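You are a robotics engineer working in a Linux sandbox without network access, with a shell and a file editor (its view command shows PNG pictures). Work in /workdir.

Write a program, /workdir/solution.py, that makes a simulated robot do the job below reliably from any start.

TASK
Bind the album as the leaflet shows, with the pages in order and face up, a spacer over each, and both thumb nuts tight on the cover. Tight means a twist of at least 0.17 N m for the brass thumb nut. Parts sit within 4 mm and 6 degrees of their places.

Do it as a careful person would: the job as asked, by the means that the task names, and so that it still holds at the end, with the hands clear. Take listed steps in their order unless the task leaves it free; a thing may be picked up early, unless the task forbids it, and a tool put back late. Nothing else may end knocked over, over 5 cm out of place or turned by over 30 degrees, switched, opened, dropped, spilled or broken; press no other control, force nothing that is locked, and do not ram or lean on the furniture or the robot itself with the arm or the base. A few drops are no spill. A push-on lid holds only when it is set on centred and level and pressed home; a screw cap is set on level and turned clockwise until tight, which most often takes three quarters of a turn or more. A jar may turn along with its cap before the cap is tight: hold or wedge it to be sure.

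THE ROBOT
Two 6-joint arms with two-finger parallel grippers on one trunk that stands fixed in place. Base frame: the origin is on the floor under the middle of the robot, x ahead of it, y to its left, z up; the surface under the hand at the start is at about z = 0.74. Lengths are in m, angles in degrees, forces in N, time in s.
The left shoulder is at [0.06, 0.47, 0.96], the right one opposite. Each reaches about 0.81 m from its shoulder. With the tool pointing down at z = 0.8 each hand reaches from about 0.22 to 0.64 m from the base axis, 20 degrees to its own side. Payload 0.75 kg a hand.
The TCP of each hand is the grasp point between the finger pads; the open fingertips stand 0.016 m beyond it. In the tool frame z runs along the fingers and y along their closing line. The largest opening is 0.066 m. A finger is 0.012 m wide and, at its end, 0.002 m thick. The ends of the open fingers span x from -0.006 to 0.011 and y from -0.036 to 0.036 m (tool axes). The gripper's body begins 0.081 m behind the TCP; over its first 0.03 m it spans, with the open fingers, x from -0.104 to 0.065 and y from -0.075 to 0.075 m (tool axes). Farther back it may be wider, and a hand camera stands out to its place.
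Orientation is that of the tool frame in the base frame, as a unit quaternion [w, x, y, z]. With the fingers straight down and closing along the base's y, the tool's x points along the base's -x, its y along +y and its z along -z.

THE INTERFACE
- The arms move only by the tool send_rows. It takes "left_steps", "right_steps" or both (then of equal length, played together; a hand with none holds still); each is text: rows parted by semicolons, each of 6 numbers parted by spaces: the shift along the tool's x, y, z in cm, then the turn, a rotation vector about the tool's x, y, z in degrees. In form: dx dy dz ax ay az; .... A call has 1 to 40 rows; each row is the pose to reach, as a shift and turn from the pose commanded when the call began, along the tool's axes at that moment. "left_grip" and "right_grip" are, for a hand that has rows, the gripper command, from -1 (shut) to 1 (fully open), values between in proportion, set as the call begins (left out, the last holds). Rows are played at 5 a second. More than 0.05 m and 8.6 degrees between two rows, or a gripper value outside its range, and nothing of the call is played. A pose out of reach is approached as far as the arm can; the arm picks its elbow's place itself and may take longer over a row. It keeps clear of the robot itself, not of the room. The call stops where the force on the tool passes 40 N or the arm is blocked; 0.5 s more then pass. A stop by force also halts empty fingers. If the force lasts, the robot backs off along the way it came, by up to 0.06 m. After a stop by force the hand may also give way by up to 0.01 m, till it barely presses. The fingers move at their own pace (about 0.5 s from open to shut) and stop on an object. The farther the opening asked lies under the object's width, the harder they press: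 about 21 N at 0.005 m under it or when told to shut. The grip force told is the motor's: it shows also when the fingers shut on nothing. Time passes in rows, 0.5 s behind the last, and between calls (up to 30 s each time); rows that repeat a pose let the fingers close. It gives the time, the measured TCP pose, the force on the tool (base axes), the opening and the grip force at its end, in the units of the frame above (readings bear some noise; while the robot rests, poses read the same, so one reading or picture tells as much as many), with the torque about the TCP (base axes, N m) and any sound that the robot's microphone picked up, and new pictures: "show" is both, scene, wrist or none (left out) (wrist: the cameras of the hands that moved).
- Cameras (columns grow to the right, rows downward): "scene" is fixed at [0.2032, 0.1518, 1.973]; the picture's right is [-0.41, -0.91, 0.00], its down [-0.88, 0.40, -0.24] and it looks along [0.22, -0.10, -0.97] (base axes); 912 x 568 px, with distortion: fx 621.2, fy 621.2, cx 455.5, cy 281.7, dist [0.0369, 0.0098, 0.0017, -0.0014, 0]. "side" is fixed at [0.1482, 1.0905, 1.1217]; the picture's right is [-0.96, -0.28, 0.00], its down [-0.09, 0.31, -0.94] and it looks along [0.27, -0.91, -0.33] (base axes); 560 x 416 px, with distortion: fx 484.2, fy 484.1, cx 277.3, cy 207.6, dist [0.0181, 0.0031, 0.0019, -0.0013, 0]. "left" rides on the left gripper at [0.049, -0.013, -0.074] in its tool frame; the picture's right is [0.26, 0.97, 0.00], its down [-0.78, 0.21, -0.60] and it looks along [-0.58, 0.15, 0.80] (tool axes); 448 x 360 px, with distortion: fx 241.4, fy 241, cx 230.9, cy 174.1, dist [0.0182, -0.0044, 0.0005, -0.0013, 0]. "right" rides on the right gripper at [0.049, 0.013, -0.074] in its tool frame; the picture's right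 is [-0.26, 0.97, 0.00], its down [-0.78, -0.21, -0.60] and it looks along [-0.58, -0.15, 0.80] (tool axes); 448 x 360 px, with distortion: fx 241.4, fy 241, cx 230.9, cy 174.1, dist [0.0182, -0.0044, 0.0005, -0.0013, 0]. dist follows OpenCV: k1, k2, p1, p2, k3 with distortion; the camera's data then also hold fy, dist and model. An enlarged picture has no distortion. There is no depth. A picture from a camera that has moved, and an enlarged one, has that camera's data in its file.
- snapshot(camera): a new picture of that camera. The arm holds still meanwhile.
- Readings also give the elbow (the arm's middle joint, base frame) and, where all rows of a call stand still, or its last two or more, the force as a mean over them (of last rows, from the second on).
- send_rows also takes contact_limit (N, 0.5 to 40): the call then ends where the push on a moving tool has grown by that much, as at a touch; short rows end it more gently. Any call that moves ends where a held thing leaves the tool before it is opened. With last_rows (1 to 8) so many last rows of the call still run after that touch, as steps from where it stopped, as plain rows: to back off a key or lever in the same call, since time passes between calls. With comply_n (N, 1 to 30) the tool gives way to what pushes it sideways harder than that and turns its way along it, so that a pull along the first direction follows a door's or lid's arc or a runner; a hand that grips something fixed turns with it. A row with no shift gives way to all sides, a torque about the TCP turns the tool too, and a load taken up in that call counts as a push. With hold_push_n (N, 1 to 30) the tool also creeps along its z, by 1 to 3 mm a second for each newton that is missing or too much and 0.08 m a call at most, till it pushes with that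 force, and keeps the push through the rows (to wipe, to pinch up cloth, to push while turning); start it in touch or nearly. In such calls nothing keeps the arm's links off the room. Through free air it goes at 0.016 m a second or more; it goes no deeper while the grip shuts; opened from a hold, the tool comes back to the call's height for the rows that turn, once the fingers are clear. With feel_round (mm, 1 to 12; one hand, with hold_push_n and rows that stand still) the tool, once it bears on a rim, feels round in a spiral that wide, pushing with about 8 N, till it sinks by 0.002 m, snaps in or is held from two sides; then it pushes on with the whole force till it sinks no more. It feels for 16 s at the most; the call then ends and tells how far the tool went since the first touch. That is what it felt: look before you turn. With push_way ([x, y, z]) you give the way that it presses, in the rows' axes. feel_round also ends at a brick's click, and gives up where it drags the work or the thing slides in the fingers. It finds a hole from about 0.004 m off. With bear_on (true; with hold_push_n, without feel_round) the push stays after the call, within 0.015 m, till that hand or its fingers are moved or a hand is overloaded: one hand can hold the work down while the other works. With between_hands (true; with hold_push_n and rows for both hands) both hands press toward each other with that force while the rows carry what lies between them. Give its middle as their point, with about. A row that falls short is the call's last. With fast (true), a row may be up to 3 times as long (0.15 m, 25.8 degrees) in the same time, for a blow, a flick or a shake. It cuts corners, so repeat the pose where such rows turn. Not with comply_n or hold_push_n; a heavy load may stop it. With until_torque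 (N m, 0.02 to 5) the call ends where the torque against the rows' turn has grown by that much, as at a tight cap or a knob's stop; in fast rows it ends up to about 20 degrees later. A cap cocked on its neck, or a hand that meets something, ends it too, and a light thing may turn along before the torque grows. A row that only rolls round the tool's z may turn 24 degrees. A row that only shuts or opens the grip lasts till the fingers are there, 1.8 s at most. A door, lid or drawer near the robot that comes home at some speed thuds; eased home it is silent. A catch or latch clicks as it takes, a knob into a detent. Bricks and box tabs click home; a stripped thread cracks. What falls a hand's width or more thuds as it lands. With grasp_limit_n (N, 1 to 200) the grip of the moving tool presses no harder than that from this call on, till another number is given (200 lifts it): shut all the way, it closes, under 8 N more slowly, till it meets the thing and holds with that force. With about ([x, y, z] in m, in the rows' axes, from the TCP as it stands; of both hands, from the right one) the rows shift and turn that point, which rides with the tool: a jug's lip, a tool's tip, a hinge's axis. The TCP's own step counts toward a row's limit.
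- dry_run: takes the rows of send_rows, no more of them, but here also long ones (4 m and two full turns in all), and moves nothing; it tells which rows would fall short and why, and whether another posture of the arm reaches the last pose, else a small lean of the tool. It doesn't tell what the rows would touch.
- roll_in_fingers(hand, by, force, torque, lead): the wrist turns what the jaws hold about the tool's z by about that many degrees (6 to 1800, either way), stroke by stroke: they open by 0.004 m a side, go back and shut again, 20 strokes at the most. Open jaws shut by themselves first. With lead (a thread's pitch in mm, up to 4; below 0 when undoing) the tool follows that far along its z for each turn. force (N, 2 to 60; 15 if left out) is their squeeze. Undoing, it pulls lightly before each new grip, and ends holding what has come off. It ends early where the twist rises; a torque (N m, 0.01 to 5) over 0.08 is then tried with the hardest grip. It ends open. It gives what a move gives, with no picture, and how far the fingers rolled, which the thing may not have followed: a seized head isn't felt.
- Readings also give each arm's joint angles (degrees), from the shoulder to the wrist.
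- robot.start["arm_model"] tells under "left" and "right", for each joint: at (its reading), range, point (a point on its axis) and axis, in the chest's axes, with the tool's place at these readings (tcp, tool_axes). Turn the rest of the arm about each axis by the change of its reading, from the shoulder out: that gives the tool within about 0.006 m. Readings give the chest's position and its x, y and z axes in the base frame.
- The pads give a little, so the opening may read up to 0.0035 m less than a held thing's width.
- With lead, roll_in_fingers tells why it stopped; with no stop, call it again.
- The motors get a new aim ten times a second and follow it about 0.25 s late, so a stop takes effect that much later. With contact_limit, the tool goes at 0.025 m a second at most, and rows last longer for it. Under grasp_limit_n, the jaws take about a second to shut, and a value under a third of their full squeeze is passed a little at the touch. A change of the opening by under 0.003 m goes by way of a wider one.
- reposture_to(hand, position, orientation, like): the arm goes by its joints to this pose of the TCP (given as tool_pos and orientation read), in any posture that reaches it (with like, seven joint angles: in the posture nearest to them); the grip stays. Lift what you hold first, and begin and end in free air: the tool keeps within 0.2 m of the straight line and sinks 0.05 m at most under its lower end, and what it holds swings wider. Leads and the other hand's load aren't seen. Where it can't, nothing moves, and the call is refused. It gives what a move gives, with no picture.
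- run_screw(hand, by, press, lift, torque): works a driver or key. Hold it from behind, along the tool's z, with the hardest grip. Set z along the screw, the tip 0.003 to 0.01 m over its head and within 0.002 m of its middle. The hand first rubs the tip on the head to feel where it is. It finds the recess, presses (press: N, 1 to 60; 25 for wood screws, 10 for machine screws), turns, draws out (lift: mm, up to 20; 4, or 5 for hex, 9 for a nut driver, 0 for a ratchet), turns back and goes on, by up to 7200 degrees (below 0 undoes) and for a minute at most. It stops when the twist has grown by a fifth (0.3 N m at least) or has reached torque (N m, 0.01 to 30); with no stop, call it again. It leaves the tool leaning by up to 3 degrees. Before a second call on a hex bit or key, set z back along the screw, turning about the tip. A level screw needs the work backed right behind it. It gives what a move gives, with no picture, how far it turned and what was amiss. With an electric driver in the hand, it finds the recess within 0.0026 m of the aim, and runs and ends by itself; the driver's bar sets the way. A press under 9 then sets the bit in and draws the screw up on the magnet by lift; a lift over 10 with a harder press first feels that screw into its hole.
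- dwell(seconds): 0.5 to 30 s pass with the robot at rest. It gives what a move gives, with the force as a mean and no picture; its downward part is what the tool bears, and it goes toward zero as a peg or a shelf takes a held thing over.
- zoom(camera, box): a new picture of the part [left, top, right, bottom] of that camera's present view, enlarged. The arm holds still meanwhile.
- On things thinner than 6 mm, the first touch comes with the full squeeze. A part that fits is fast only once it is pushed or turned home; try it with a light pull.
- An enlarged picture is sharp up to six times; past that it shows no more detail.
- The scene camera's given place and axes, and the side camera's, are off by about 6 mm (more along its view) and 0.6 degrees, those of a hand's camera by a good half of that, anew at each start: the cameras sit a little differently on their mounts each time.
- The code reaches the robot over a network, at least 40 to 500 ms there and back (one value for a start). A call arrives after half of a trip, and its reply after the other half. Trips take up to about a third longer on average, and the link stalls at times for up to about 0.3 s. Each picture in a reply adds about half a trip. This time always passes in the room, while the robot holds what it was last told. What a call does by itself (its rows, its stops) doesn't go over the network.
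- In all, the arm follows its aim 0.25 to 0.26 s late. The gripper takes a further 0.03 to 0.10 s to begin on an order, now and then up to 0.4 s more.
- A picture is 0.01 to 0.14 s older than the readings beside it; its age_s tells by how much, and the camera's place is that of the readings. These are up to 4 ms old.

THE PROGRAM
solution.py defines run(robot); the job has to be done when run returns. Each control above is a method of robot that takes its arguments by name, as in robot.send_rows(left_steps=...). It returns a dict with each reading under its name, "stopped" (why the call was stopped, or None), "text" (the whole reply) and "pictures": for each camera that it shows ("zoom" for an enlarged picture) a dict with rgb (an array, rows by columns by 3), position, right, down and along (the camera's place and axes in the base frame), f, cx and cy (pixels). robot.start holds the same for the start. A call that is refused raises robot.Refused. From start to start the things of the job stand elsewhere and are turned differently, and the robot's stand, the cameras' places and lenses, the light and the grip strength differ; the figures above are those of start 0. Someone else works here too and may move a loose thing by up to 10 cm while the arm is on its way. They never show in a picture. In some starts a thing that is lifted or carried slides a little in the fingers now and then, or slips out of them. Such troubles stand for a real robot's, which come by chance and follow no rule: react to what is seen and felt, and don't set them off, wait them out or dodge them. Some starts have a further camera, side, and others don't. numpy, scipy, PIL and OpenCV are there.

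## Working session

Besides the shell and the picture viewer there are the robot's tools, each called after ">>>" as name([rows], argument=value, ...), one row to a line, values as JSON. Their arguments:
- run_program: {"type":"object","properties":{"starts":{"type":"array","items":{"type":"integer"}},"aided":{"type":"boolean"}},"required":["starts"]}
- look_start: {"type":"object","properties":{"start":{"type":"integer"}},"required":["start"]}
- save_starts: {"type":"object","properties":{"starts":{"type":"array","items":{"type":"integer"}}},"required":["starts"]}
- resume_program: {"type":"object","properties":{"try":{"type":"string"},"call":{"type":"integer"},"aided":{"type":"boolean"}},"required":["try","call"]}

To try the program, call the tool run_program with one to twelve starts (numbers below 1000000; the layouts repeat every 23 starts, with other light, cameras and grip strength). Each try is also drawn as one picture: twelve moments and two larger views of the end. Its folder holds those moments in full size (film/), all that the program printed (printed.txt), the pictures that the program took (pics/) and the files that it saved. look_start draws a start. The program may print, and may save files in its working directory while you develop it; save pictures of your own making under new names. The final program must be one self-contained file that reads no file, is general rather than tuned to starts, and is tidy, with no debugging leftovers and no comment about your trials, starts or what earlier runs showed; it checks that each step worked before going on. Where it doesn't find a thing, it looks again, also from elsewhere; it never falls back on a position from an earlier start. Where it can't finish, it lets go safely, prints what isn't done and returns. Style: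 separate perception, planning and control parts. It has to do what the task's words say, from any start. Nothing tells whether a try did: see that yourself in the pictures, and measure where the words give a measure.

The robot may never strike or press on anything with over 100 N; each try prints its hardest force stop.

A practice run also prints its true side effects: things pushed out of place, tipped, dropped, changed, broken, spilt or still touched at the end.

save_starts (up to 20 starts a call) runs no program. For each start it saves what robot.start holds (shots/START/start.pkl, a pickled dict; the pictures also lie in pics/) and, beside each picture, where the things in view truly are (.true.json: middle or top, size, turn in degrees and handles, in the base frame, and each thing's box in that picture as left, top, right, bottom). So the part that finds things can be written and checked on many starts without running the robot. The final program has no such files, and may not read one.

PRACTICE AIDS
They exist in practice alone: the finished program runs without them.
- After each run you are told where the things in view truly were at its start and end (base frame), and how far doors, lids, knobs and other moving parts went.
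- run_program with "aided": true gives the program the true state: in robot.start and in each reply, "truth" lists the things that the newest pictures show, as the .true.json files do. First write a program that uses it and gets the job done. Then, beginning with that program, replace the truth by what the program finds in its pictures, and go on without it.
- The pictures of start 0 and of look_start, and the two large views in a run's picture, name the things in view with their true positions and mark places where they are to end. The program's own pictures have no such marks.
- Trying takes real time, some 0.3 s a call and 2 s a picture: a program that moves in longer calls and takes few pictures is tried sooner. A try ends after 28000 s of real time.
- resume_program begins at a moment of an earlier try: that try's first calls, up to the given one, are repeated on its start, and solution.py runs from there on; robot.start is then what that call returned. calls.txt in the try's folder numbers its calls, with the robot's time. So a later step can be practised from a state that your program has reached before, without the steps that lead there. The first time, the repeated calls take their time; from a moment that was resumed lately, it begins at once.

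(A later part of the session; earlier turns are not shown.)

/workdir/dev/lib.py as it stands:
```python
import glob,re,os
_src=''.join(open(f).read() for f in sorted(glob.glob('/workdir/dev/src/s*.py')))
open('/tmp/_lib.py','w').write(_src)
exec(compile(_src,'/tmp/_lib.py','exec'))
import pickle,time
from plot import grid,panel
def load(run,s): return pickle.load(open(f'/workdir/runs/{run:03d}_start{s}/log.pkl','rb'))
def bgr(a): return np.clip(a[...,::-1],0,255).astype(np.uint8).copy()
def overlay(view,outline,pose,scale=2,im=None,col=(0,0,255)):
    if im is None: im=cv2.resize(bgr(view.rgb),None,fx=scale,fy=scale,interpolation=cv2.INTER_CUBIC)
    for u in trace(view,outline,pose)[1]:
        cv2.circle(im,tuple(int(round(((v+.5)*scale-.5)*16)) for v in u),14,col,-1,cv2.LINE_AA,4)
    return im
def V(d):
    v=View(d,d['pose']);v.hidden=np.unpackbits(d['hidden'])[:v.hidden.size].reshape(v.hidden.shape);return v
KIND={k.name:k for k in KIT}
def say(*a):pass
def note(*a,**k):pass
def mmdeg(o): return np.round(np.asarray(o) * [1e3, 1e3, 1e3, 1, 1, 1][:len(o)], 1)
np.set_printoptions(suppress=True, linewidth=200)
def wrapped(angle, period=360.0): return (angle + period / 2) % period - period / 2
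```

```bash
cd /workdir; cmp solution.py dev/old/final_059.py && echo same; wc -l solution.py dev/src/*; ls runs | tail -15
```

```text
same
  2265 solution.py
   217 dev/src/s0_base.py
   177 dev/src/s1_parts.py
   245 dev/src/s2_vision.py
   204 dev/src/s3_find.py
   192 dev/src/s3x_sight.py
   355 dev/src/s4_plan.py
   185 dev/src/s5_arm.py
   315 dev/src/s6_job.py
   202 dev/src/s7_bind.py
   182 dev/src/s8_nuts.py
    44 dev/src/s9_main.py
  4583 total
059_start310
059_start311
059_start312
060_start313
060_start314
060_start315
060_start316
060_start317
060_start318
060_start319
060_start320
060_start321
060_start322
060_start323
060_start324
```

```bash
cd /workdir; cat dev/src/s4_plan.py
```

```text
# =============================================================================
# Planning: grasps and reach
# =============================================================================

WORKER, WATCHER = "right", "left"
LINKAGES = {side: Linkage(side) for side in (WORKER, WATCHER)}
WIDEST = 66 * MM
OVER_TABLE, OVER_POSTS = 0.04, 0.098
GRIPPER = np.array([[x, y, z] for x in (-0.107, 0.065) for y in (-0.075, 0.075) for z in (-0.097, -0.14)]
                   + [[0, y, 0] for y in (-0.04, 0.04)])
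WRIST = np.array([[x, y, -0.097] for x in (-0.045, 0.05) for y in (-0.03, 0.03)]
                 + [[0, -0.075, -0.097], [0, 0.075, -0.097], [-0.06, 0, -0.17]])
BODY_FRONT, BODY_TOP = 0.195, 0.935
TIPPING = [shift(x, 0, z) @ DOWN for x, z in ((0.026, 0.045), (0.026, 0.017), (-0.008, 0.017), (-0.008, 0.045))]


class Grasp:
    """A way to hold a part: the hand's pose in the part's frame, before and after the fingers shut."""

    def __init__(self, kind, grip, flip, tilt, opening=None):
        point, way, self.width = grip
        self.tilt = tilt
        self.opening = opening or min(WIDEST, self.width + (30 if kind is BACK else 18) * MM)
        lift = (0.7 + 3.3 * abs(np.sin(np.radians(tilt)))) * MM
        centring = shift(x=TIP[0, 3] if kind is NUT else 0)
        self.reach, self.hold = (shift(*point + lift * UP) @ turn(z=angle - 90 + flip) @ turn(y=tilt) @ DOWN @ centring
                                 for angle in (way, 0 if kind is SPACER else way))
        self.rough = kind is SPACER and (way != 0 or point.any())
        self.cost = (tilt / 20) ** 2 + abs(tilt) / 20
        if kind is SPACER:
            self.cost += abs(way) / 10 + (way / 25) ** 2 + (point[1] / 0.025) ** 2
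        elif kind is not NUT:
            self.cost += 0.5 * abs(np.sin(np.radians(way)))


@functools.cache
def grasps_of(kind):
    return [Grasp(kind, grip, flip, tilt) for grip in kind.grips for flip in (0, 180)
            for tilt in (0, -10, 10, -18, 18, -26, 26, -33, 33, -40, -46)]


SLANTED = [Grasp(NUT, (0 * UP, way, 24 * MM), 0, 36) for way in range(90, 450, 15)]
POKE = Grasp(NUT, NUT.grips[0], 0, 0, opening=10 * MM)


def strain(side, hands, leeway=0.0):
    """How awkward it is to work at hand poses; infinite where, with a leeway in degrees, they are out of reach."""
    linkage = LINKAGES[side]
    q = linkage.joints(hands)
    slack = np.minimum(linkage.slack(q), linkage.slack(linkage.joints(raised(hands, OVER_POSTS))) + 4) - 6
    cost = (2 / (1 + np.maximum(slack, 0) / 4) + (np.maximum(46 - q[..., 2], 0) / 6) ** 2
            + 4 * np.maximum(-slack, 0) + abs(q[..., 3]) / 60 + abs(q[..., 5]) / 200)
    return np.where(slack > -leeway, cost, np.inf)


def binding_grasps(kind, album):
    """The grasps with which the worker can bring a part to its place, and their costs, best first."""
    steepest = {BACK: 40, NUT: 0}.get(kind, 10)
    grasps = [grasp for grasp in grasps_of(kind) if abs(grasp.tilt) <= steepest and not grasp.rough]
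    costs = strain(WORKER, raised(album, 0.01) @ np.array([grasp.hold for grasp in grasps]))
    ways = [(cost + 2 * grasp.cost, grasp) for cost, grasp in zip(costs, grasps) if cost < np.inf]
    return sorted(ways, key=lambda way: way[0])


def berth(side):
    """Where a hand waits, out of the scene camera's and the other arm's way."""
    outward = -LINKAGES[side].mirror
    return shift(0.12, 0.78 * outward, 0.97) @ turn(z=80 * outward) @ DOWN


def overlook(side, point):
    """A hand's pose for looking down on a point of the table."""
    shoulder = LINKAGES[side].shoulder[:2]
    x, y = point[:2] - shoulder
    return (flat(*shoulder, np.degrees(np.arctan2(y, x)), TABLE + 0.17)
            @ shift(np.clip(np.hypot(x, y) - 0.06, 0.2, 0.46)) @ turn(y=8) @ DOWN)


def scan_points():
    """Hands, and points for them to look at, that cover the table."""
    return [(side, np.array([x, y * linkage.mirror])) for side, linkage in LINKAGES.items()
            for x, y in ((0.25, -0.14), (0.35, -0.06), (0.44, -0.2), (0.51, -0.38), (0.52, -0.51), (0.31, -0.4))]


def watch_pose(album):
    """Where the watching hand holds its camera to see the posts from the spine's side, and the cost."""
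    linkage = LINKAGES[WATCHER]
    sight = shift(0, 0, POST_TOP - 0.012)
    camera = turn(y=90 + 35) @ shift(z=-0.28) @ turn(y=17) @ turn(z=14.85) @ shift(-0.0464, 0.013, 0.0896)
    offsets = np.array([0, -10, 10, -20, 20, -30, 30])
    hands = np.array([album @ sight @ turn(z=angle) @ camera for angle in offsets])
    slack = linkage.slack(linkage.joints(hands)) - 8
    cost = np.where(slack > 0, 2 / (1 + np.maximum(slack, 0) / 4), 100 - slack) + (offsets / 20) ** 2
    return hands[cost.argmin()], cost.min()


# =============================================================================
# Planning: room on the table
# =============================================================================

Move = collections.namedtuple("Move", "thing side grasp pose")


def points_on(thing, sunk=0.0):
    """Points on the rim of a thing, sunk by some depth, on its ornament and along the posts of the back."""
    kind = thing.kind
    rim = Outline().loop(kind.body / MM, (thing.top - sunk) / MM, 6).rows[:, :3]
    ornament = kind.outline.rows[kind.outline.rows[:, 2] > kind.thickness + MM, :3]
    posts = [[0, y * MM, z] for y in POSTS for z in np.arange(0.02, POST_TOP + 0.005, 0.008) if kind is BACK]
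    return carry(thing.pose, np.r_[rim, ornament, np.reshape(posts, (-1, 3))])


def touches(hand, opening, points, margin):
    """Whether the gripper comes near any of some points."""
    x, y, z = carry(inverse(hand), points).T
    depth = -z
    fingers = ((depth > -MM) & (depth < 0.1) & (abs(y) < opening / 2 + 3 * MM + np.minimum(0.6 * depth, 0.028) + margin)
               & (x > -6 * MM - 0.37 * np.minimum(depth, 0.062) - margin)
               & (x < 6 * MM + 0.22 * np.minimum(depth, 0.05) + margin))
    body = (depth > 0.088 - margin) & (x > -0.107 - margin) & (x < 0.065 + margin) & (abs(y) < 0.075 + margin)
    return (fingers | body).any()


def gaps_to(polygon, kind, poses):
    """How far a part at each pose stays from a convex polygon."""
    def beyond(convex, points):
        normals, offsets = sides_of(convex)
        return ((points[..., :2] @ normals.T).min(1) - offsets).max(1)

    body = box(*np.c_[kind.body.min(0), kind.body.max(0)].ravel())
    ours = np.c_[body, np.zeros(4), np.ones(4)] @ poses.transpose(0, 2, 1)
    theirs = (polygon - poses[:, None, :2, 3]) @ poses[:, :2, :2]
    return np.maximum(beyond(polygon, ours), beyond(body, theirs))


def spread_out(values, slope):
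    """The least sequence over the values that changes by no more than a slope, with a step to spare."""
    index = np.arange(len(values))
    apart = np.maximum(abs(index - index[:, None]) - 1, 0)
    return np.maximum((np.array(values) - slope * apart).max(1), 0)


class Planner:
    """Chooses what to move next, how and where, among the things on the table."""

    CLEARING, REGRASP, HANDOVER = 9.0, 12.0, 30.0
    MARGINS = 5 * MM, 0.0, -5 * MM

    def __init__(self, table):
        self.table = table
        self.things, self.album = [], None
        self.mishaps = collections.Counter()
        self.margin = self.MARGINS[0]
        sites = np.array([flat(table.near + x, y, yaw) for x in np.arange(0.07, 0.24, 0.01)
                          for y in np.arange(-0.25, -0.139, 0.01) for yaw in (-90, -80, -70, -60)])
        reach = length(sites[:, :2, 3] - LINKAGES[WORKER].shoulder[:2])
        costs = ((reach - 0.45) / 0.04) ** 2 + ((sites[:, 1, 3] + 0.21) / 0.04) ** 2 + [watch_pose(s)[1] for s in sites]
        fit = costs < costs.min() + 5
        self.sites, self.site_costs = sites[fit], costs[fit]

    @property
    def standing(self):
        """Everything on the table."""
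        return self.things + ([self.album] if self.album else [])

    @property
    def site(self):
        return self.album.pose if self.album else self.sites[self.site_costs.argmin()]

    def leaflet_gap(self, points):
        """How far some points stay in front of the leaflet, which leans back."""
        return distance_to(self.table.leaflet, points - np.outer(points[:, 2] - TABLE, [0.45, 0, 0])).min()

    def in_the_way(self, hand, grasp, thing, clouds):
        """The things that the gripper meets at a pose, or None if it meets what cannot be moved."""
        wrist = carry(hand, np.r_[WRIST, WRIST - 0.04 * UP])
        other_post = [[0, -grasp.hold[1, 3], z] for z in np.arange(0.02, POST_TOP + 0.005, 0.008)]
        if (self.leaflet_gap(carry(hand, GRIPPER)) < 8 * MM
                or ((wrist[:, 0] < BODY_FRONT) & (wrist[:, 2] < BODY_TOP)).any()
                or thing.kind is BACK and touches(grasp.hold, grasp.opening, other_post, self.MARGINS[0])):
            return None
        return [other for other, cloud in clouds.items()
                if other is not thing and touches(hand, grasp.opening, cloud, self.margin)]

    def ways_to_pick(self, side, thing, ways, fixed, leeway=0.0):
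        """Of some grasps with costs, those with which an arm can take a thing: (cost, grasp, things in the way)."""
        clouds = {other: points_on(other, 12 * MM * thing.fallen)
                  for other in self.standing if length(other.middle - thing.middle) < 0.3}
        hands = thing.pose @ np.reshape([grasp.reach for _, grasp in ways], (-1, 4, 4))
        found = []
        for (cost, grasp), hand, effort in zip(ways, hands, strain(side, hands, leeway)):
            others = self.in_the_way(hand, grasp, thing, clouds) if effort < np.inf else None
            if others is not None and not any(other in fixed for other in others):
                cost += effort + 3 * self.mishaps[grasp] + self.CLEARING * len(others)
                found.append((cost, grasp, [] if thing.fallen else others))
        return sorted(found, key=lambda way: way[0])

    def spots(self, kind):
        """Poses all over the near part of the table."""
        xs = self.table.near + np.arange(0.03, 0.42, 0.015)
        ys = np.arange(self.table.right + 0.03, self.table.left - 0.03, 0.02)
        turns = np.array([turn(z=yaw) @ shift(*-kind.middle) for yaw in range(0, 360, 30 if kind is NUT else 15)])
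        return (np.array([shift(x, y, TABLE) for x in xs for y in ys])[:, None] @ turns).reshape(-1, 4, 4)

    def outlook(self, kind, poses, soon):
        """How much work is left for a part that lies at each pose; unless wanted soon, it leaves the middle free."""
        middles = poses[:, :2, :3] @ kind.middle + poses[:, :2, 3]
        outward = middles - LINKAGES[WORKER].shoulder[:2]
        cost = self.HANDOVER + 20 * length(outward)
        near = length(outward) < 0.7
        stretched = poses[near]
        stretched[:, :2, 3] += 0.012 * unit(outward[near])
        plain = [(self.REGRASP + grasp.cost, grasp) for grasp in grasps_of(kind)
                 if grasp.tilt in (0, -18, 18) and not grasp.rough]
        for ways in (binding_grasps(kind, self.site), plain):
            for extra, grasp in ways[::len(ways) // 16 + 1]:
                cost[near] = np.minimum(cost[near], extra + strain(WORKER, stretched @ grasp.hold))
        nearest = np.min([length(middles - linkage.shoulder[:2]) for linkage in LINKAGES.values()], axis=0)
        cost += 150 * np.maximum(nearest - 0.58, 0)
        return cost + (0 if soon else 5) * ((abs(middles[:, 1]) < 0.16) & (middles[:, 0] < 0.52))

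    def best_hop(self, thing, poses, costs, fixed, may_clear):
        """The cheapest pick and place to one of some poses, and the things to clear away first."""
        kind = thing.kind
        room = (30 if kind is NUT else 20) * MM
        corners = np.c_[kind.body, 0 * kind.body[:, 0], 1 + 0 * kind.body[:, 0]] @ poses.transpose(0, 2, 1)
        free = self.table.holds(corners, 0.025 if kind in (NUT, SPACER) else 0.004).all(1)
        for polygon in [self.table.leaflet] + [other.footprint for other in fixed]:
            free &= gaps_to(polygon, kind, poses) > room + 15 * MM
        poses, costs = poses[free], costs[free]
        others = [other for other in self.things if other is not thing and other not in fixed]
        gaps = np.reshape([gaps_to(other.footprint, kind, poses) - room - (10 * MM if other.kind is NUT else 0)
                           for other in others], (len(others), len(poses))).T
        clearing = self.CLEARING if may_clear and not thing.fallen else np.inf
        costs = (costs + length(poses[:, :2, 3] - thing.pose[:2, 3])
                 + np.where(gaps < 0, clearing, np.exp(-abs(gaps) / 0.015)).sum(1))
        options = []
        for side, linkage in LINKAGES.items():
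            reach = length(poses[:, :2, :3] @ kind.middle + poses[:, :2, 3] - linkage.shoulder[:2])
            rough_costs = costs + 60 * np.maximum(reach - 0.56, 0)
            spots = np.argsort(rough_costs)[:2500]
            spots = spots[rough_costs[spots] < np.inf]
            ways = [(grasp.cost, grasp) for grasp in grasps_of(kind)]
            for cost, grasp, met in self.ways_to_pick(side, thing, ways, fixed if may_clear else self.standing, 4)[:24]:
                totals = cost + costs[spots] + strain(side, poses[spots] @ grasp.hold)
                options += [(totals[i], side, grasp, spots[i], met)
                            for i in np.argsort(totals)[:20] if totals[i] < np.inf]
        clouds = {other: points_on(other) for other in self.standing}
        for _, side, grasp, spot, met in sorted(options, key=lambda option: option[0]):
            cleared = met + [other for other, gap in zip(others, gaps[spot]) if gap < 0 and other not in met]
            met = self.in_the_way(poses[spot] @ grasp.hold, grasp, thing, clouds)
            if met is not None and all(other in cleared for other in met):
                return Move(thing, side, grasp, poses[spot]), cleared
        return None, []

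    def first_move(self, thing, poses=None, costs=None, fixed=(), depth=0):
        """The first move on a thing's way to a better pose: its own, or that of a thing in the way."""
        if poses is None:
            poses = self.spots(thing.kind)
            costs = self.outlook(thing.kind, poses, soon=depth == 0)
        fixed = list(fixed) + ([self.album] if self.album else [])
        for _ in range(4):
            move, others = self.best_hop(thing, poses, costs, fixed, may_clear=depth < 2)
            if not others:
                return move
            kept = fixed + [thing, Thing(thing.kind, move.pose)]
            moves = [self.first_move(other, fixed=kept, depth=depth + 1) for other in others]
            if all(moves):
                return moves[0]
            fixed += [other for other, move in zip(others, moves) if move is None]
        return None

    def direct_move(self, kind):
        """The pick, with no pose to place at, that takes a part of a kind straight to the posts, if there is one."""
        ways = [(cost, Move(thing, WORKER, grasp, None)) for thing in self.things if thing.kind is kind is not BACK
                for cost, grasp, _ in self.ways_to_pick(WORKER, thing, binding_grasps(kind, self.site), self.standing)]
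        return min(ways, key=lambda way: way[0])[1] if ways else None

    def rescue(self):
        """A move that takes a fallen thing off what it lies on, if there is one."""
        return next(filter(None, (self.first_move(thing) for thing in self.things if thing.fallen)), None)

    def next_move(self, kind):
        """The next move on the way of the back to its site, or of another kind to the posts; a tight one at need."""
        things = sorted((thing for thing in self.things if thing.kind is kind),
                        key=lambda thing: length(thing.middle - LINKAGES[WORKER].shoulder))
        try:
            for margin in self.MARGINS:
                self.margin = margin
                to_site = (self.first_move(thing, self.sites, self.site_costs) for thing in things if kind is BACK)
                for move in itertools.chain([self.direct_move(kind)], to_site, map(self.first_move, things)):
                    if move:
                        return move
        finally:
            self.margin = self.MARGINS[0]
        raise Trouble(f"no {kind.name} can be reached")

    def upending_move(self, nut):
        """A move that stands a nut on its rim, and the spot, whose x points away from the nut's upper face."""
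        picks = self.ways_to_pick(WORKER, nut, [(0, grasp) for grasp in SLANTED], self.standing)
        on_rim = shift(z=NUT.radius) @ turn(y=-88) @ shift(z=-4.5 * MM) @ SLANTED[0].hold
        hands = [on_rim, *TIPPING]
        spots = self.spots(NUT)
        others = [other for other in self.standing if other is not nut]
        polygons = [self.table.leaflet] + [other.footprint for other in others]
        room = np.min([gaps_to(polygon, NUT, spots) for polygon in polygons], 0)
        costs = sum(strain(WORKER, spots @ hand) for hand in hands) + 100 * np.maximum(0.1 - room, 0)
        fit = (costs < np.inf) & (room > 0.04) & self.table.holds(spots[:, :2, 3], 0.08)
        clouds = {other: points_on(other) for other in others}
        for spot in spots[fit][np.argsort(costs[fit])]:
            if picks and all(self.in_the_way(spot @ hand, SLANTED[0], nut, clouds) == [] for hand in hands):
                return Move(nut, WORKER, picks[0][1], spot @ on_rim @ inverse(picks[0][1].hold)), spot
        raise Trouble("there is no room to turn the nut over")

    def tipping_path(self, side, nut, spot):
        """Hand poses with which the fingertips tip over a nut that stands on its rim at a spot."""
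        across = np.cross(unit((place_of(spot) - LINKAGES[side].shoulder) * [1, 1, 0]), UP)
        clouds = {other: points_on(other) for other in self.standing}
        for lean, roll, yaw in itertools.product((0, 18, 33), (0, 45, -45, 90, -90), (0, 180)):
            path = [displaced(spot @ turn(z=yaw) @ hand @ turn(z=roll), np.r_[0 * UP, lean * across])
                    for hand in TIPPING]
            if (strain(side, np.array(path), 2).sum() < np.inf
                    and all(self.in_the_way(hand, POKE, nut, clouds) == [] for hand in path)):
                say("tipping", lean, roll, yaw)  # DEV
                return path
        raise Trouble("there is no room to tip the nut over")

    def is_site(self, move):
        return move.thing.kind is BACK and (self.sites == move.pose).all((1, 2)).any()

    def route(self, side, start, goal, load=None):
        """Hand poses from one pose to another: low over the table, clear of the posts and the leaflet.

        load holds the corners of a held part, in the hand's frame.
        """
        shape = GRIPPER if load is None else np.r_[GRIPPER, load]
        height = OVER_POSTS if load is None else OVER_TABLE + 0.1 * length(load).max()

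        def lowest(pose):
            return carry(pose, shape)[:, 2].min() - TABLE

        def lift(pose):
            points = carry(pose, shape)
            low = points[points[:, 2] < TABLE + OVER_POSTS, :2]
            tall = [thing for thing in self.standing if thing.kind is BACK and not thing.held]
            near = len(low) and any(gaps_to(np.r_[low, low + MM], BACK, thing.pose[None]) < 0.04 for thing in tall)
            return (OVER_POSTS if near else height) - lowest(pose)

        poses = LINKAGES[side].swing(*(raised(pose, max(0.0, height - lowest(pose))) for pose in (start, goal)))
        pulls = spread_out([0.025 - self.leaflet_gap(carry(pose, shape)) for pose in poses], 0.02)
        drawn_back = [shift(x=-pull) @ pose for pull, pose in zip(pulls, poses)]
        lifts = spread_out([lift(pose) for pose in drawn_back], 0.025)
        return [raised(poses[0], lifts[0]), *map(raised, drawn_back, lifts), raised(poses[-1], lifts[-1]), goal]
```

```bash
cd /workdir; cat runs/060_start321/printed.txt; ls runs/060_start321; cat dev/j5.py
```

```text
While threading the orange page: the nut slipped out
While fastening nut 2: there is no room to turn the nut over
While fastening nut 2: there is no room to turn the nut over
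While fastening nut 2: there is no room to turn the nut over
While fastening nut 2: there is no room to turn the nut over
While fastening nut 2: there is no room to turn the nut over
While fastening nut 2: there is no room to turn the nut over
Not done: fastening nut 2, checking the nuts
calls.txt
film
film.png
pics
printed.txt
solution.py
from lib import *
class T: pass
t=T();t.near=0.2;t.left=.63;t.right=-.63;t.leaflet=box(.8,.9,-.1,.1)
p=Planner(t);rng=np.random.default_rng(0);res=[]
for i in range(1500):
    kind=KIT[rng.integers(len(KIT))];gs=grasps_of(kind);g=gs[rng.integers(len(gs))]
    a,b=(flat(rng.uniform(.25,.65),rng.uniform(-.6,0),rng.uniform(0,360))@g.hold for _ in 'ab')
    if not np.isfinite(strain('right',np.array([a,b]))).all(): continue
    load=carry(inverse(g.hold),np.c_[kind.body,np.zeros(len(kind.body))])
    r=p.route('right',a,raised(b,.02),load)
    low=min(carry(h,np.r_[GRIPPER,load])[:,2].min() for h in r[:-1])-TABLE
    sl=LINKAGES['right'].slack(LINKAGES['right'].joints(np.array(r))).min()
    res.append((low*1e3,sl,max(h[2,3] for h in r),len(r)))
res=np.array(res);print(len(res));print(np.percentile(res,[0,1,5,50,95,100],axis=0).round(3))
```

```bash
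cd /workdir; cat dev/src/s6_job.py
```

```text
# =============================================================================
# Control: handling parts on the table
# =============================================================================

class Bench:
    """Both arms, the table and the loose parts on it."""

    def __init__(self, robot):
        self.robot = robot
        self.arms = {side: Arm(robot, side) for side in LINKAGES}
        self.drifts = {side: [] for side in LINKAGES}
        self.loose, self.ghosts = list(KIT), []
        self.scene = self.planner = self.move = self.lost = None
        self.mapped = False
        self.count = 0

    @property
    def album(self):
        return self.planner.album

    def set_up(self):
        """Calibrates the hand cameras against the wall and maps the table."""
        for arm in self.arms.values():
            for pitch in (80, 95, 65):
                arm.reposture(shift(0.40, arm.linkage.shoulder[1], 1.15) @ turn(y=-pitch) @ DOWN)
                picture = self.robot.zoom(camera=arm.side, box=[110, 55, 350, 248])["pictures"]["zoom"]
                mount, share = camera_mount(View(picture, arm.mount), arm.read("opening"))
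                say("mount", arm.side, "%.2f" % share, mmdeg(offset(arm.mount, mount)))  # DEV
                if share > 0.8:
                    arm.mount = mount
                    break
            arm.reposture(berth(arm.side))
        view = View(self.robot.snapshot(camera="scene")["pictures"]["scene"])
        camera = pose_from_grid(view)
        self.scene = view.pose = view.pose if camera is None else camera
        self.planner = Planner(Table(view))
        say("table", camera is not None, np.round([self.planner.table.near, self.planner.table.left, self.planner.table.right, self.planner.table.leaflet[:, 0].min()], 3))  # DEV
        self.map_things(view)

    def park(self, *sides):
        for side in sides or self.arms:
            if length(place_of(self.arms[side].pose) - place_of(berth(side))) > 0.06:
                self.travel(self.arms[side], berth(side), grip=WIDEST)

    def map_things(self, view=None):
        """Finds the loose parts with the scene camera; those that it misses stay on the map until a hand does too."""
        if view is None:
            self.park()
            view = View(self.robot.snapshot(camera="scene")["pictures"]["scene"], self.scene)
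        if self.album:
            self.map_album(view)
        fallen = [thing for thing in self.planner.things if thing.fallen]
        known = fallen + ([self.album] if self.album else [])
        seen = survey(view, self.planner.table, self.missing(fallen), known, self.ghosts)
        things = fallen + seen
        for old in self.planner.things:
            if not old.fallen and old.kind in self.missing(things) and all(overlap(old, new) < 0.2 for new in seen):
                things.append(old)
        self.planner.things, self.mapped = things, True
        say("map", len(things), "of", len(self.loose), [(t.kind.name, round(t.score, 2)) for t in things if t.score < 0.62])  # DEV
        note("map", view=view, things=[(t.kind.name, t.pose, t.score) for t in things])  # DEV

    def map_album(self, view):
        """Follows the album, by its uppermost broad part, if that has clearly moved."""
        album = self.album
        count = max(index for index, kind in enumerate(KIT[:self.count + 1]) if kind is not SPACER)
        kind, level = KIT[count], level_of(count) - KIT[count].thickness
        yaws = yaw_of(album.pose) + np.arange(-75, 76, 5)
        match = search(view, kind, album.middle, (0.16, 0.16), yaws, z=TABLE + level)[0]
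        pose = fit_outline(view, kind.outline, match.pose, LYING, (2, 1.5, 1))[0]
        pose = shift(*self.drift(WORKER)) @ flat(*pose[:2, 3], yaw_of(pose))
        change = offset(album.pose, pose)
        say("map album %.2f" % match.score, mmdeg(change))  # DEV
        if match.score > 0.6 and (length(change[:2]) > 0.008 or abs(change[5]) > 2.5):
            self.planner.album = Thing(BACK, pose)
            self.album.top = album.top

    def drift(self, side):
        """How far an arm's positions lie from the scene camera's."""
        return np.median(self.drifts[side] or [(0, 0)], axis=0)

    def missing(self, things):
        """The kinds of the loose parts that are not among some things."""
        return list((collections.Counter(self.loose) - collections.Counter(t.kind for t in things)).elements())

    def look_down(self, side, point):
        """A hand camera's view of a point on the table from above."""
        self.park(*(other for other in self.arms if other != side))
        self.travel(self.arms[side], overlook(side, point), grip=WIDEST, show="wrist")
        return self.arms[side].take_bearings()

    def scan(self):
        """Looks for missing parts with the hand cameras, from places all over the table."""
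        planner = self.planner
        for side, point in scan_points():
            if not self.missing(planner.things):
                break
            view = self.look_down(side, point)
            planner.things += survey(view, planner.table, self.missing(planner.things), planner.standing,
                                     region=(point, (0.26, 0.26)))
            say("scan", side, [k.name for k in self.missing(planner.things)])  # DEV
            note("scan", view=view)  # DEV

    def twins_of(self, thing):
        """The poses of the other parts that look like a thing, on the table or on the posts."""
        poses = [other.pose for other in self.planner.things if other.kind is thing.kind and other is not thing]
        if self.album and thing.kind is NUT:
            poses += [self.album.pose @ shift(0, y * MM, self.album.top) for y in POSTS]
        if thing.kind is KIT[self.count] is SPACER:
            poses.append(self.album.pose @ shift(z=self.album.top - thing.top))
        return poses

    def find_lost(self):
        """Looks for a thing where it fell, from several sides, and notes whether it lies on something."""
        (thing, side), self.lost = self.lost, None
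        others = [other for other in self.planner.standing if other is not thing]
        guesses = resting_poses(thing.kind, thing.middle, others)
        for aside in ((0, 0, 0), (0.06, 0.04, 0), (-0.04, -0.06, 0)):
            view = self.look_down(side, thing.middle + aside)
            for twin in self.twins_of(thing):
                view.hide_prism(twin, 1.2 * thing.kind.body, thing.top)
            pose, quality = spot_fallen(view, thing.kind, guesses, 0.12)
            say("find lost", thing.kind.name, "quality %.2f" % quality, mmdeg(offset(thing.pose, pose)), "z %.1f lean %.1f" % ((carry(pose, thing.kind.middle)[2] - TABLE) / MM, lean_of(pose)))  # DEV
            note("fallen", view=view, kind=thing.kind.name, pose=pose, before=thing.pose, others=[(o.kind.name, o.pose, o.top) for o in others], count=self.count)  # DEV
            if quality > 1.0:
                thing.pose, thing.score = pose, 0.0
                thing.fallen = any(gaps_to(other.footprint, thing.kind, pose[None]) < 0.01 for other in others)
                if not thing.fallen:
                    thing.pose = flat(*pose[:2, 3], yaw_of(pose))
                return
        self.planner.things.remove(thing)

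    def travel(self, arm, goal, load=None, **options):
        arm.move(*self.planner.route(arm.side, arm.pose, goal, load), step=0.045, far=True, **options)

    def carry_to(self, goal, **options):
        """Travels with the held thing."""
        thing, side, grasp, _ = self.move
        body = np.c_[thing.kind.body, np.zeros(len(thing.kind.body))]
        self.travel(self.arms[side], goal, carry(inverse(grasp.hold), body), **options)
        if not self.holds(self.arms[side], grasp):
            raise Trouble(f"the {thing.kind.name} slipped out")

    def look(self, arm, thing, spread):
        """Places a thing anew from the hand camera's newest picture; gives how far it lay from the map's pose."""
        view = arm.take_bearings()
        on_rim = nut_on_rim(view, thing.middle) if thing.kind is NUT else None
        if on_rim is not None:
            self.tip_over(arm, thing, self.planner.tipping_path(arm.side, thing, on_rim))
            raise Trouble("the nut stood on its rim")
        if thing.fallen:
            pose, quality = spot_fallen(view, thing.kind, [thing.pose], spread, np.arange(-9, 10, 3))
        else:
            pose, quality = spot(view, thing, spread)
        say("look", arm.side, thing.kind.name, "grid", view.levelled, "quality %.2f" % quality, "moved", mmdeg(offset(thing.pose, pose)), "err", mmdeg(arm.error)[2:])  # DEV
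        note("look", view=view, kind=thing.kind.name, pose=pose, before=thing.pose, q=arm.q, error=arm.error, side=arm.side)  # DEV
        if thing.fallen and quality < 1.0:
            self.lost = thing, arm.side
            raise Trouble(f"the {thing.kind.name} does not lie as it seemed")
        if not thing.fallen and quality < 1.15:
            self.planner.things.remove(thing)
            self.ghosts.append(thing)
            raise Trouble(f"the {thing.kind.name} is not where it was")
        change = offset(thing.pose, pose)
        thing.pose = pose
        return change

    def pick(self, move):
        """Takes a thing, guided by the hand's camera. Gives its hold, or None if the thing calls for a new plan."""
        thing, side, grasp, goal = move
        arm = self.arms[side]
        if side == WATCHER:
            self.park(WORKER)
        elif goal is not None or thing.middle[1] > -0.24:
            self.park(WATCHER)
        self.planner.mishaps[grasp] += 1
        for height, spread in zip((0.11, 0.06) if thing.kind is BACK else (0.08, 0.03), (0.03, 0.008)):
            hover = thing.pose @ grasp.reach @ shift(z=-height)
            if spread > 0.01:
                self.travel(arm, hover, grip=WIDEST, show="wrist")
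            else:
                arm.move(hover, show="wrist")
            change = self.look(arm, thing, spread)
            if (length(change[:3]) > spread or length(change[3:]) > 8
                    or arm.linkage.slack(arm.joints_at(thing.pose @ grasp.reach)) < 1):
                return None
            if spread > 0.01 and thing.score:
                self.drifts[side].append(change[:2])
        if goal is None and thing.kind is NUT and lies_collar_up(arm.view(), thing.pose):
            self.turn_over(thing)
            return None
        hand = thing.pose @ grasp.reach
        arm.move(hand @ shift(z=-0.016), grip=grasp.opening)
        arm.move(hand, step=0.006)
        say("grasp off", mmdeg(offset(hand, arm.pose)))  # DEV
        self.mapped = False
        if grasp.rough:
            arm.shut_gently()
        else:
            arm.set_grip(0.0, rows=4)
        say("closed", arm.read("opening"), arm.read("finger_force"), "off", mmdeg(offset(hand, arm.pose)))  # DEV
        if not self.holds(arm, grasp):
            raise Trouble(f"the fingers missed the {thing.kind.name}")
        self.planner.mishaps[grasp] -= 1
        self.move, thing.held = move, True
        return inverse(thing.pose) @ arm.pose

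    @staticmethod
    def holds(arm, grasp):
        return (1.5 * MM if grasp.width < 10 * MM else 16 * MM) < arm.read("opening") < grasp.width + 5 * MM

    def let_go(self):
        thing, side, grasp, _ = self.move
        self.move, thing.held = None, False
        self.arms[side].set_grip(grasp.opening)

    def place(self, pose):
        """Carries the held thing to a pose on the table and lets go."""
        thing, side, grasp, _ = self.move
        arm, hand = self.arms[side], pose @ grasp.hold
        self.carry_to(raised(hand, 0.02))
        arm.move(raised(hand, -1.5 * MM), step=0.006)
        say("placed", arm.read("opening"), mmdeg(offset(hand, arm.pose)))  # DEV
        thing.fallen &= pose is thing.pose
        thing.pose, thing.score = pose, 0.0
        self.let_go()
        arm.move(raised(hand, 0.03))

    def turn_over(self, nut):
        """Stands a nut on its rim and tips it on to its other face."""
        move, spot = self.planner.upending_move(nut)
        hold = self.pick(move)
        if hold is None:
            return
        self.place(raised(move.pose, -2.5 * MM) @ hold @ inverse(move.grasp.hold))
        self.tip_over(self.arms[WORKER], nut, [spot @ hand for hand in TIPPING])

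    def tip_over(self, arm, nut, path):
        """Takes the fingertips along a path through the top of a nut on its rim."""
        nut.pose, nut.score, nut.fallen = flat(*(1.25 * path[-1] - 0.25 * path[0])[:2, 3], 0), 0.0, False
        self.travel(arm, path[0], grip=POKE.opening, show="wrist")
        note("rim", view=arm.view(), pose=nut.pose)  # DEV
        arm.take_bearings()
        arm.move(*path, step=0.008)

    def fetch(self, kind):
        """Moves things until the back lies at its site, or the worker holds another kind ready for the posts."""
        for _ in range(16):
            if kind in self.missing(self.planner.things) and not any(t.kind is kind for t in self.planner.things):
                self.map_things()
                self.scan()
            move = self.planner.rescue() or (self.planner.next_move if self.mapped else self.planner.direct_move)(kind)
            if move is None:
                self.map_things()
                continue
            say("move", move.thing.kind.name, move.side, "tilt", move.grasp.tilt, "rough" * int(move.grasp.rough), np.round(move.thing.middle[:2], 3), "->", None if move.pose is None else (np.round(move.pose[:2, 3], 3), round(yaw_of(move.pose))))  # DEV
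            hold = self.pick(move)
            if hold is None:
                continue
            if move.pose is None:
                return hold
            self.place(shift(*self.drift(move.side)) @ move.pose)
            if self.planner.is_site(move):
                return hold
        raise Trouble(f"the {kind.name} cannot be brought within reach")

    def use_up(self, thing):
        """Takes a thing off the list of loose parts."""
        if thing in self.planner.things:
            self.planner.things.remove(thing)
        self.loose.remove(thing.kind)

    def set_out_back(self):
        """Brings the back to where both arms can work on it."""
        if self.missing(self.planner.things):
            self.scan()
        self.fetch(BACK)
        self.planner.album = next(thing for thing in self.planner.things if thing.kind is BACK)
        self.use_up(self.album)

    def put_back(self):
        """Puts the thing in the hand back where it lay, or notes where it has left the hand."""
        thing, side, grasp, _ = self.move
        arm = self.arms[side]
        if self.holds(arm, grasp):
            with contextlib.suppress(Trouble):
                self.place(thing.pose)
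        if self.move:
            thing.pose, self.lost = arm.pose @ inverse(grasp.hold), (thing, side)
            self.let_go()

    def stand_down(self):
        """Frees the hands and takes them out of the way."""
        for side in (WATCHER, WORKER):
            arm = self.arms[side]
            if self.move and self.move.side == side:
                self.put_back()
            if arm.read("opening") < 40 * MM:
                arm.set_grip(44 * MM)
            with contextlib.suppress(Stopped):
                self.park(side)
            if arm.pose[2, 3] < TABLE + OVER_POSTS:
                arm.move(raised(arm.pose, OVER_POSTS))
            arm.reposture(berth(side))
        self.mapped = False

    def recover(self):
        """Clears the hands away after a step has failed, and sees how things lie."""
        self.stand_down()
        if self.lost:
            self.find_lost()
        if self.planner:
            self.map_things()
```

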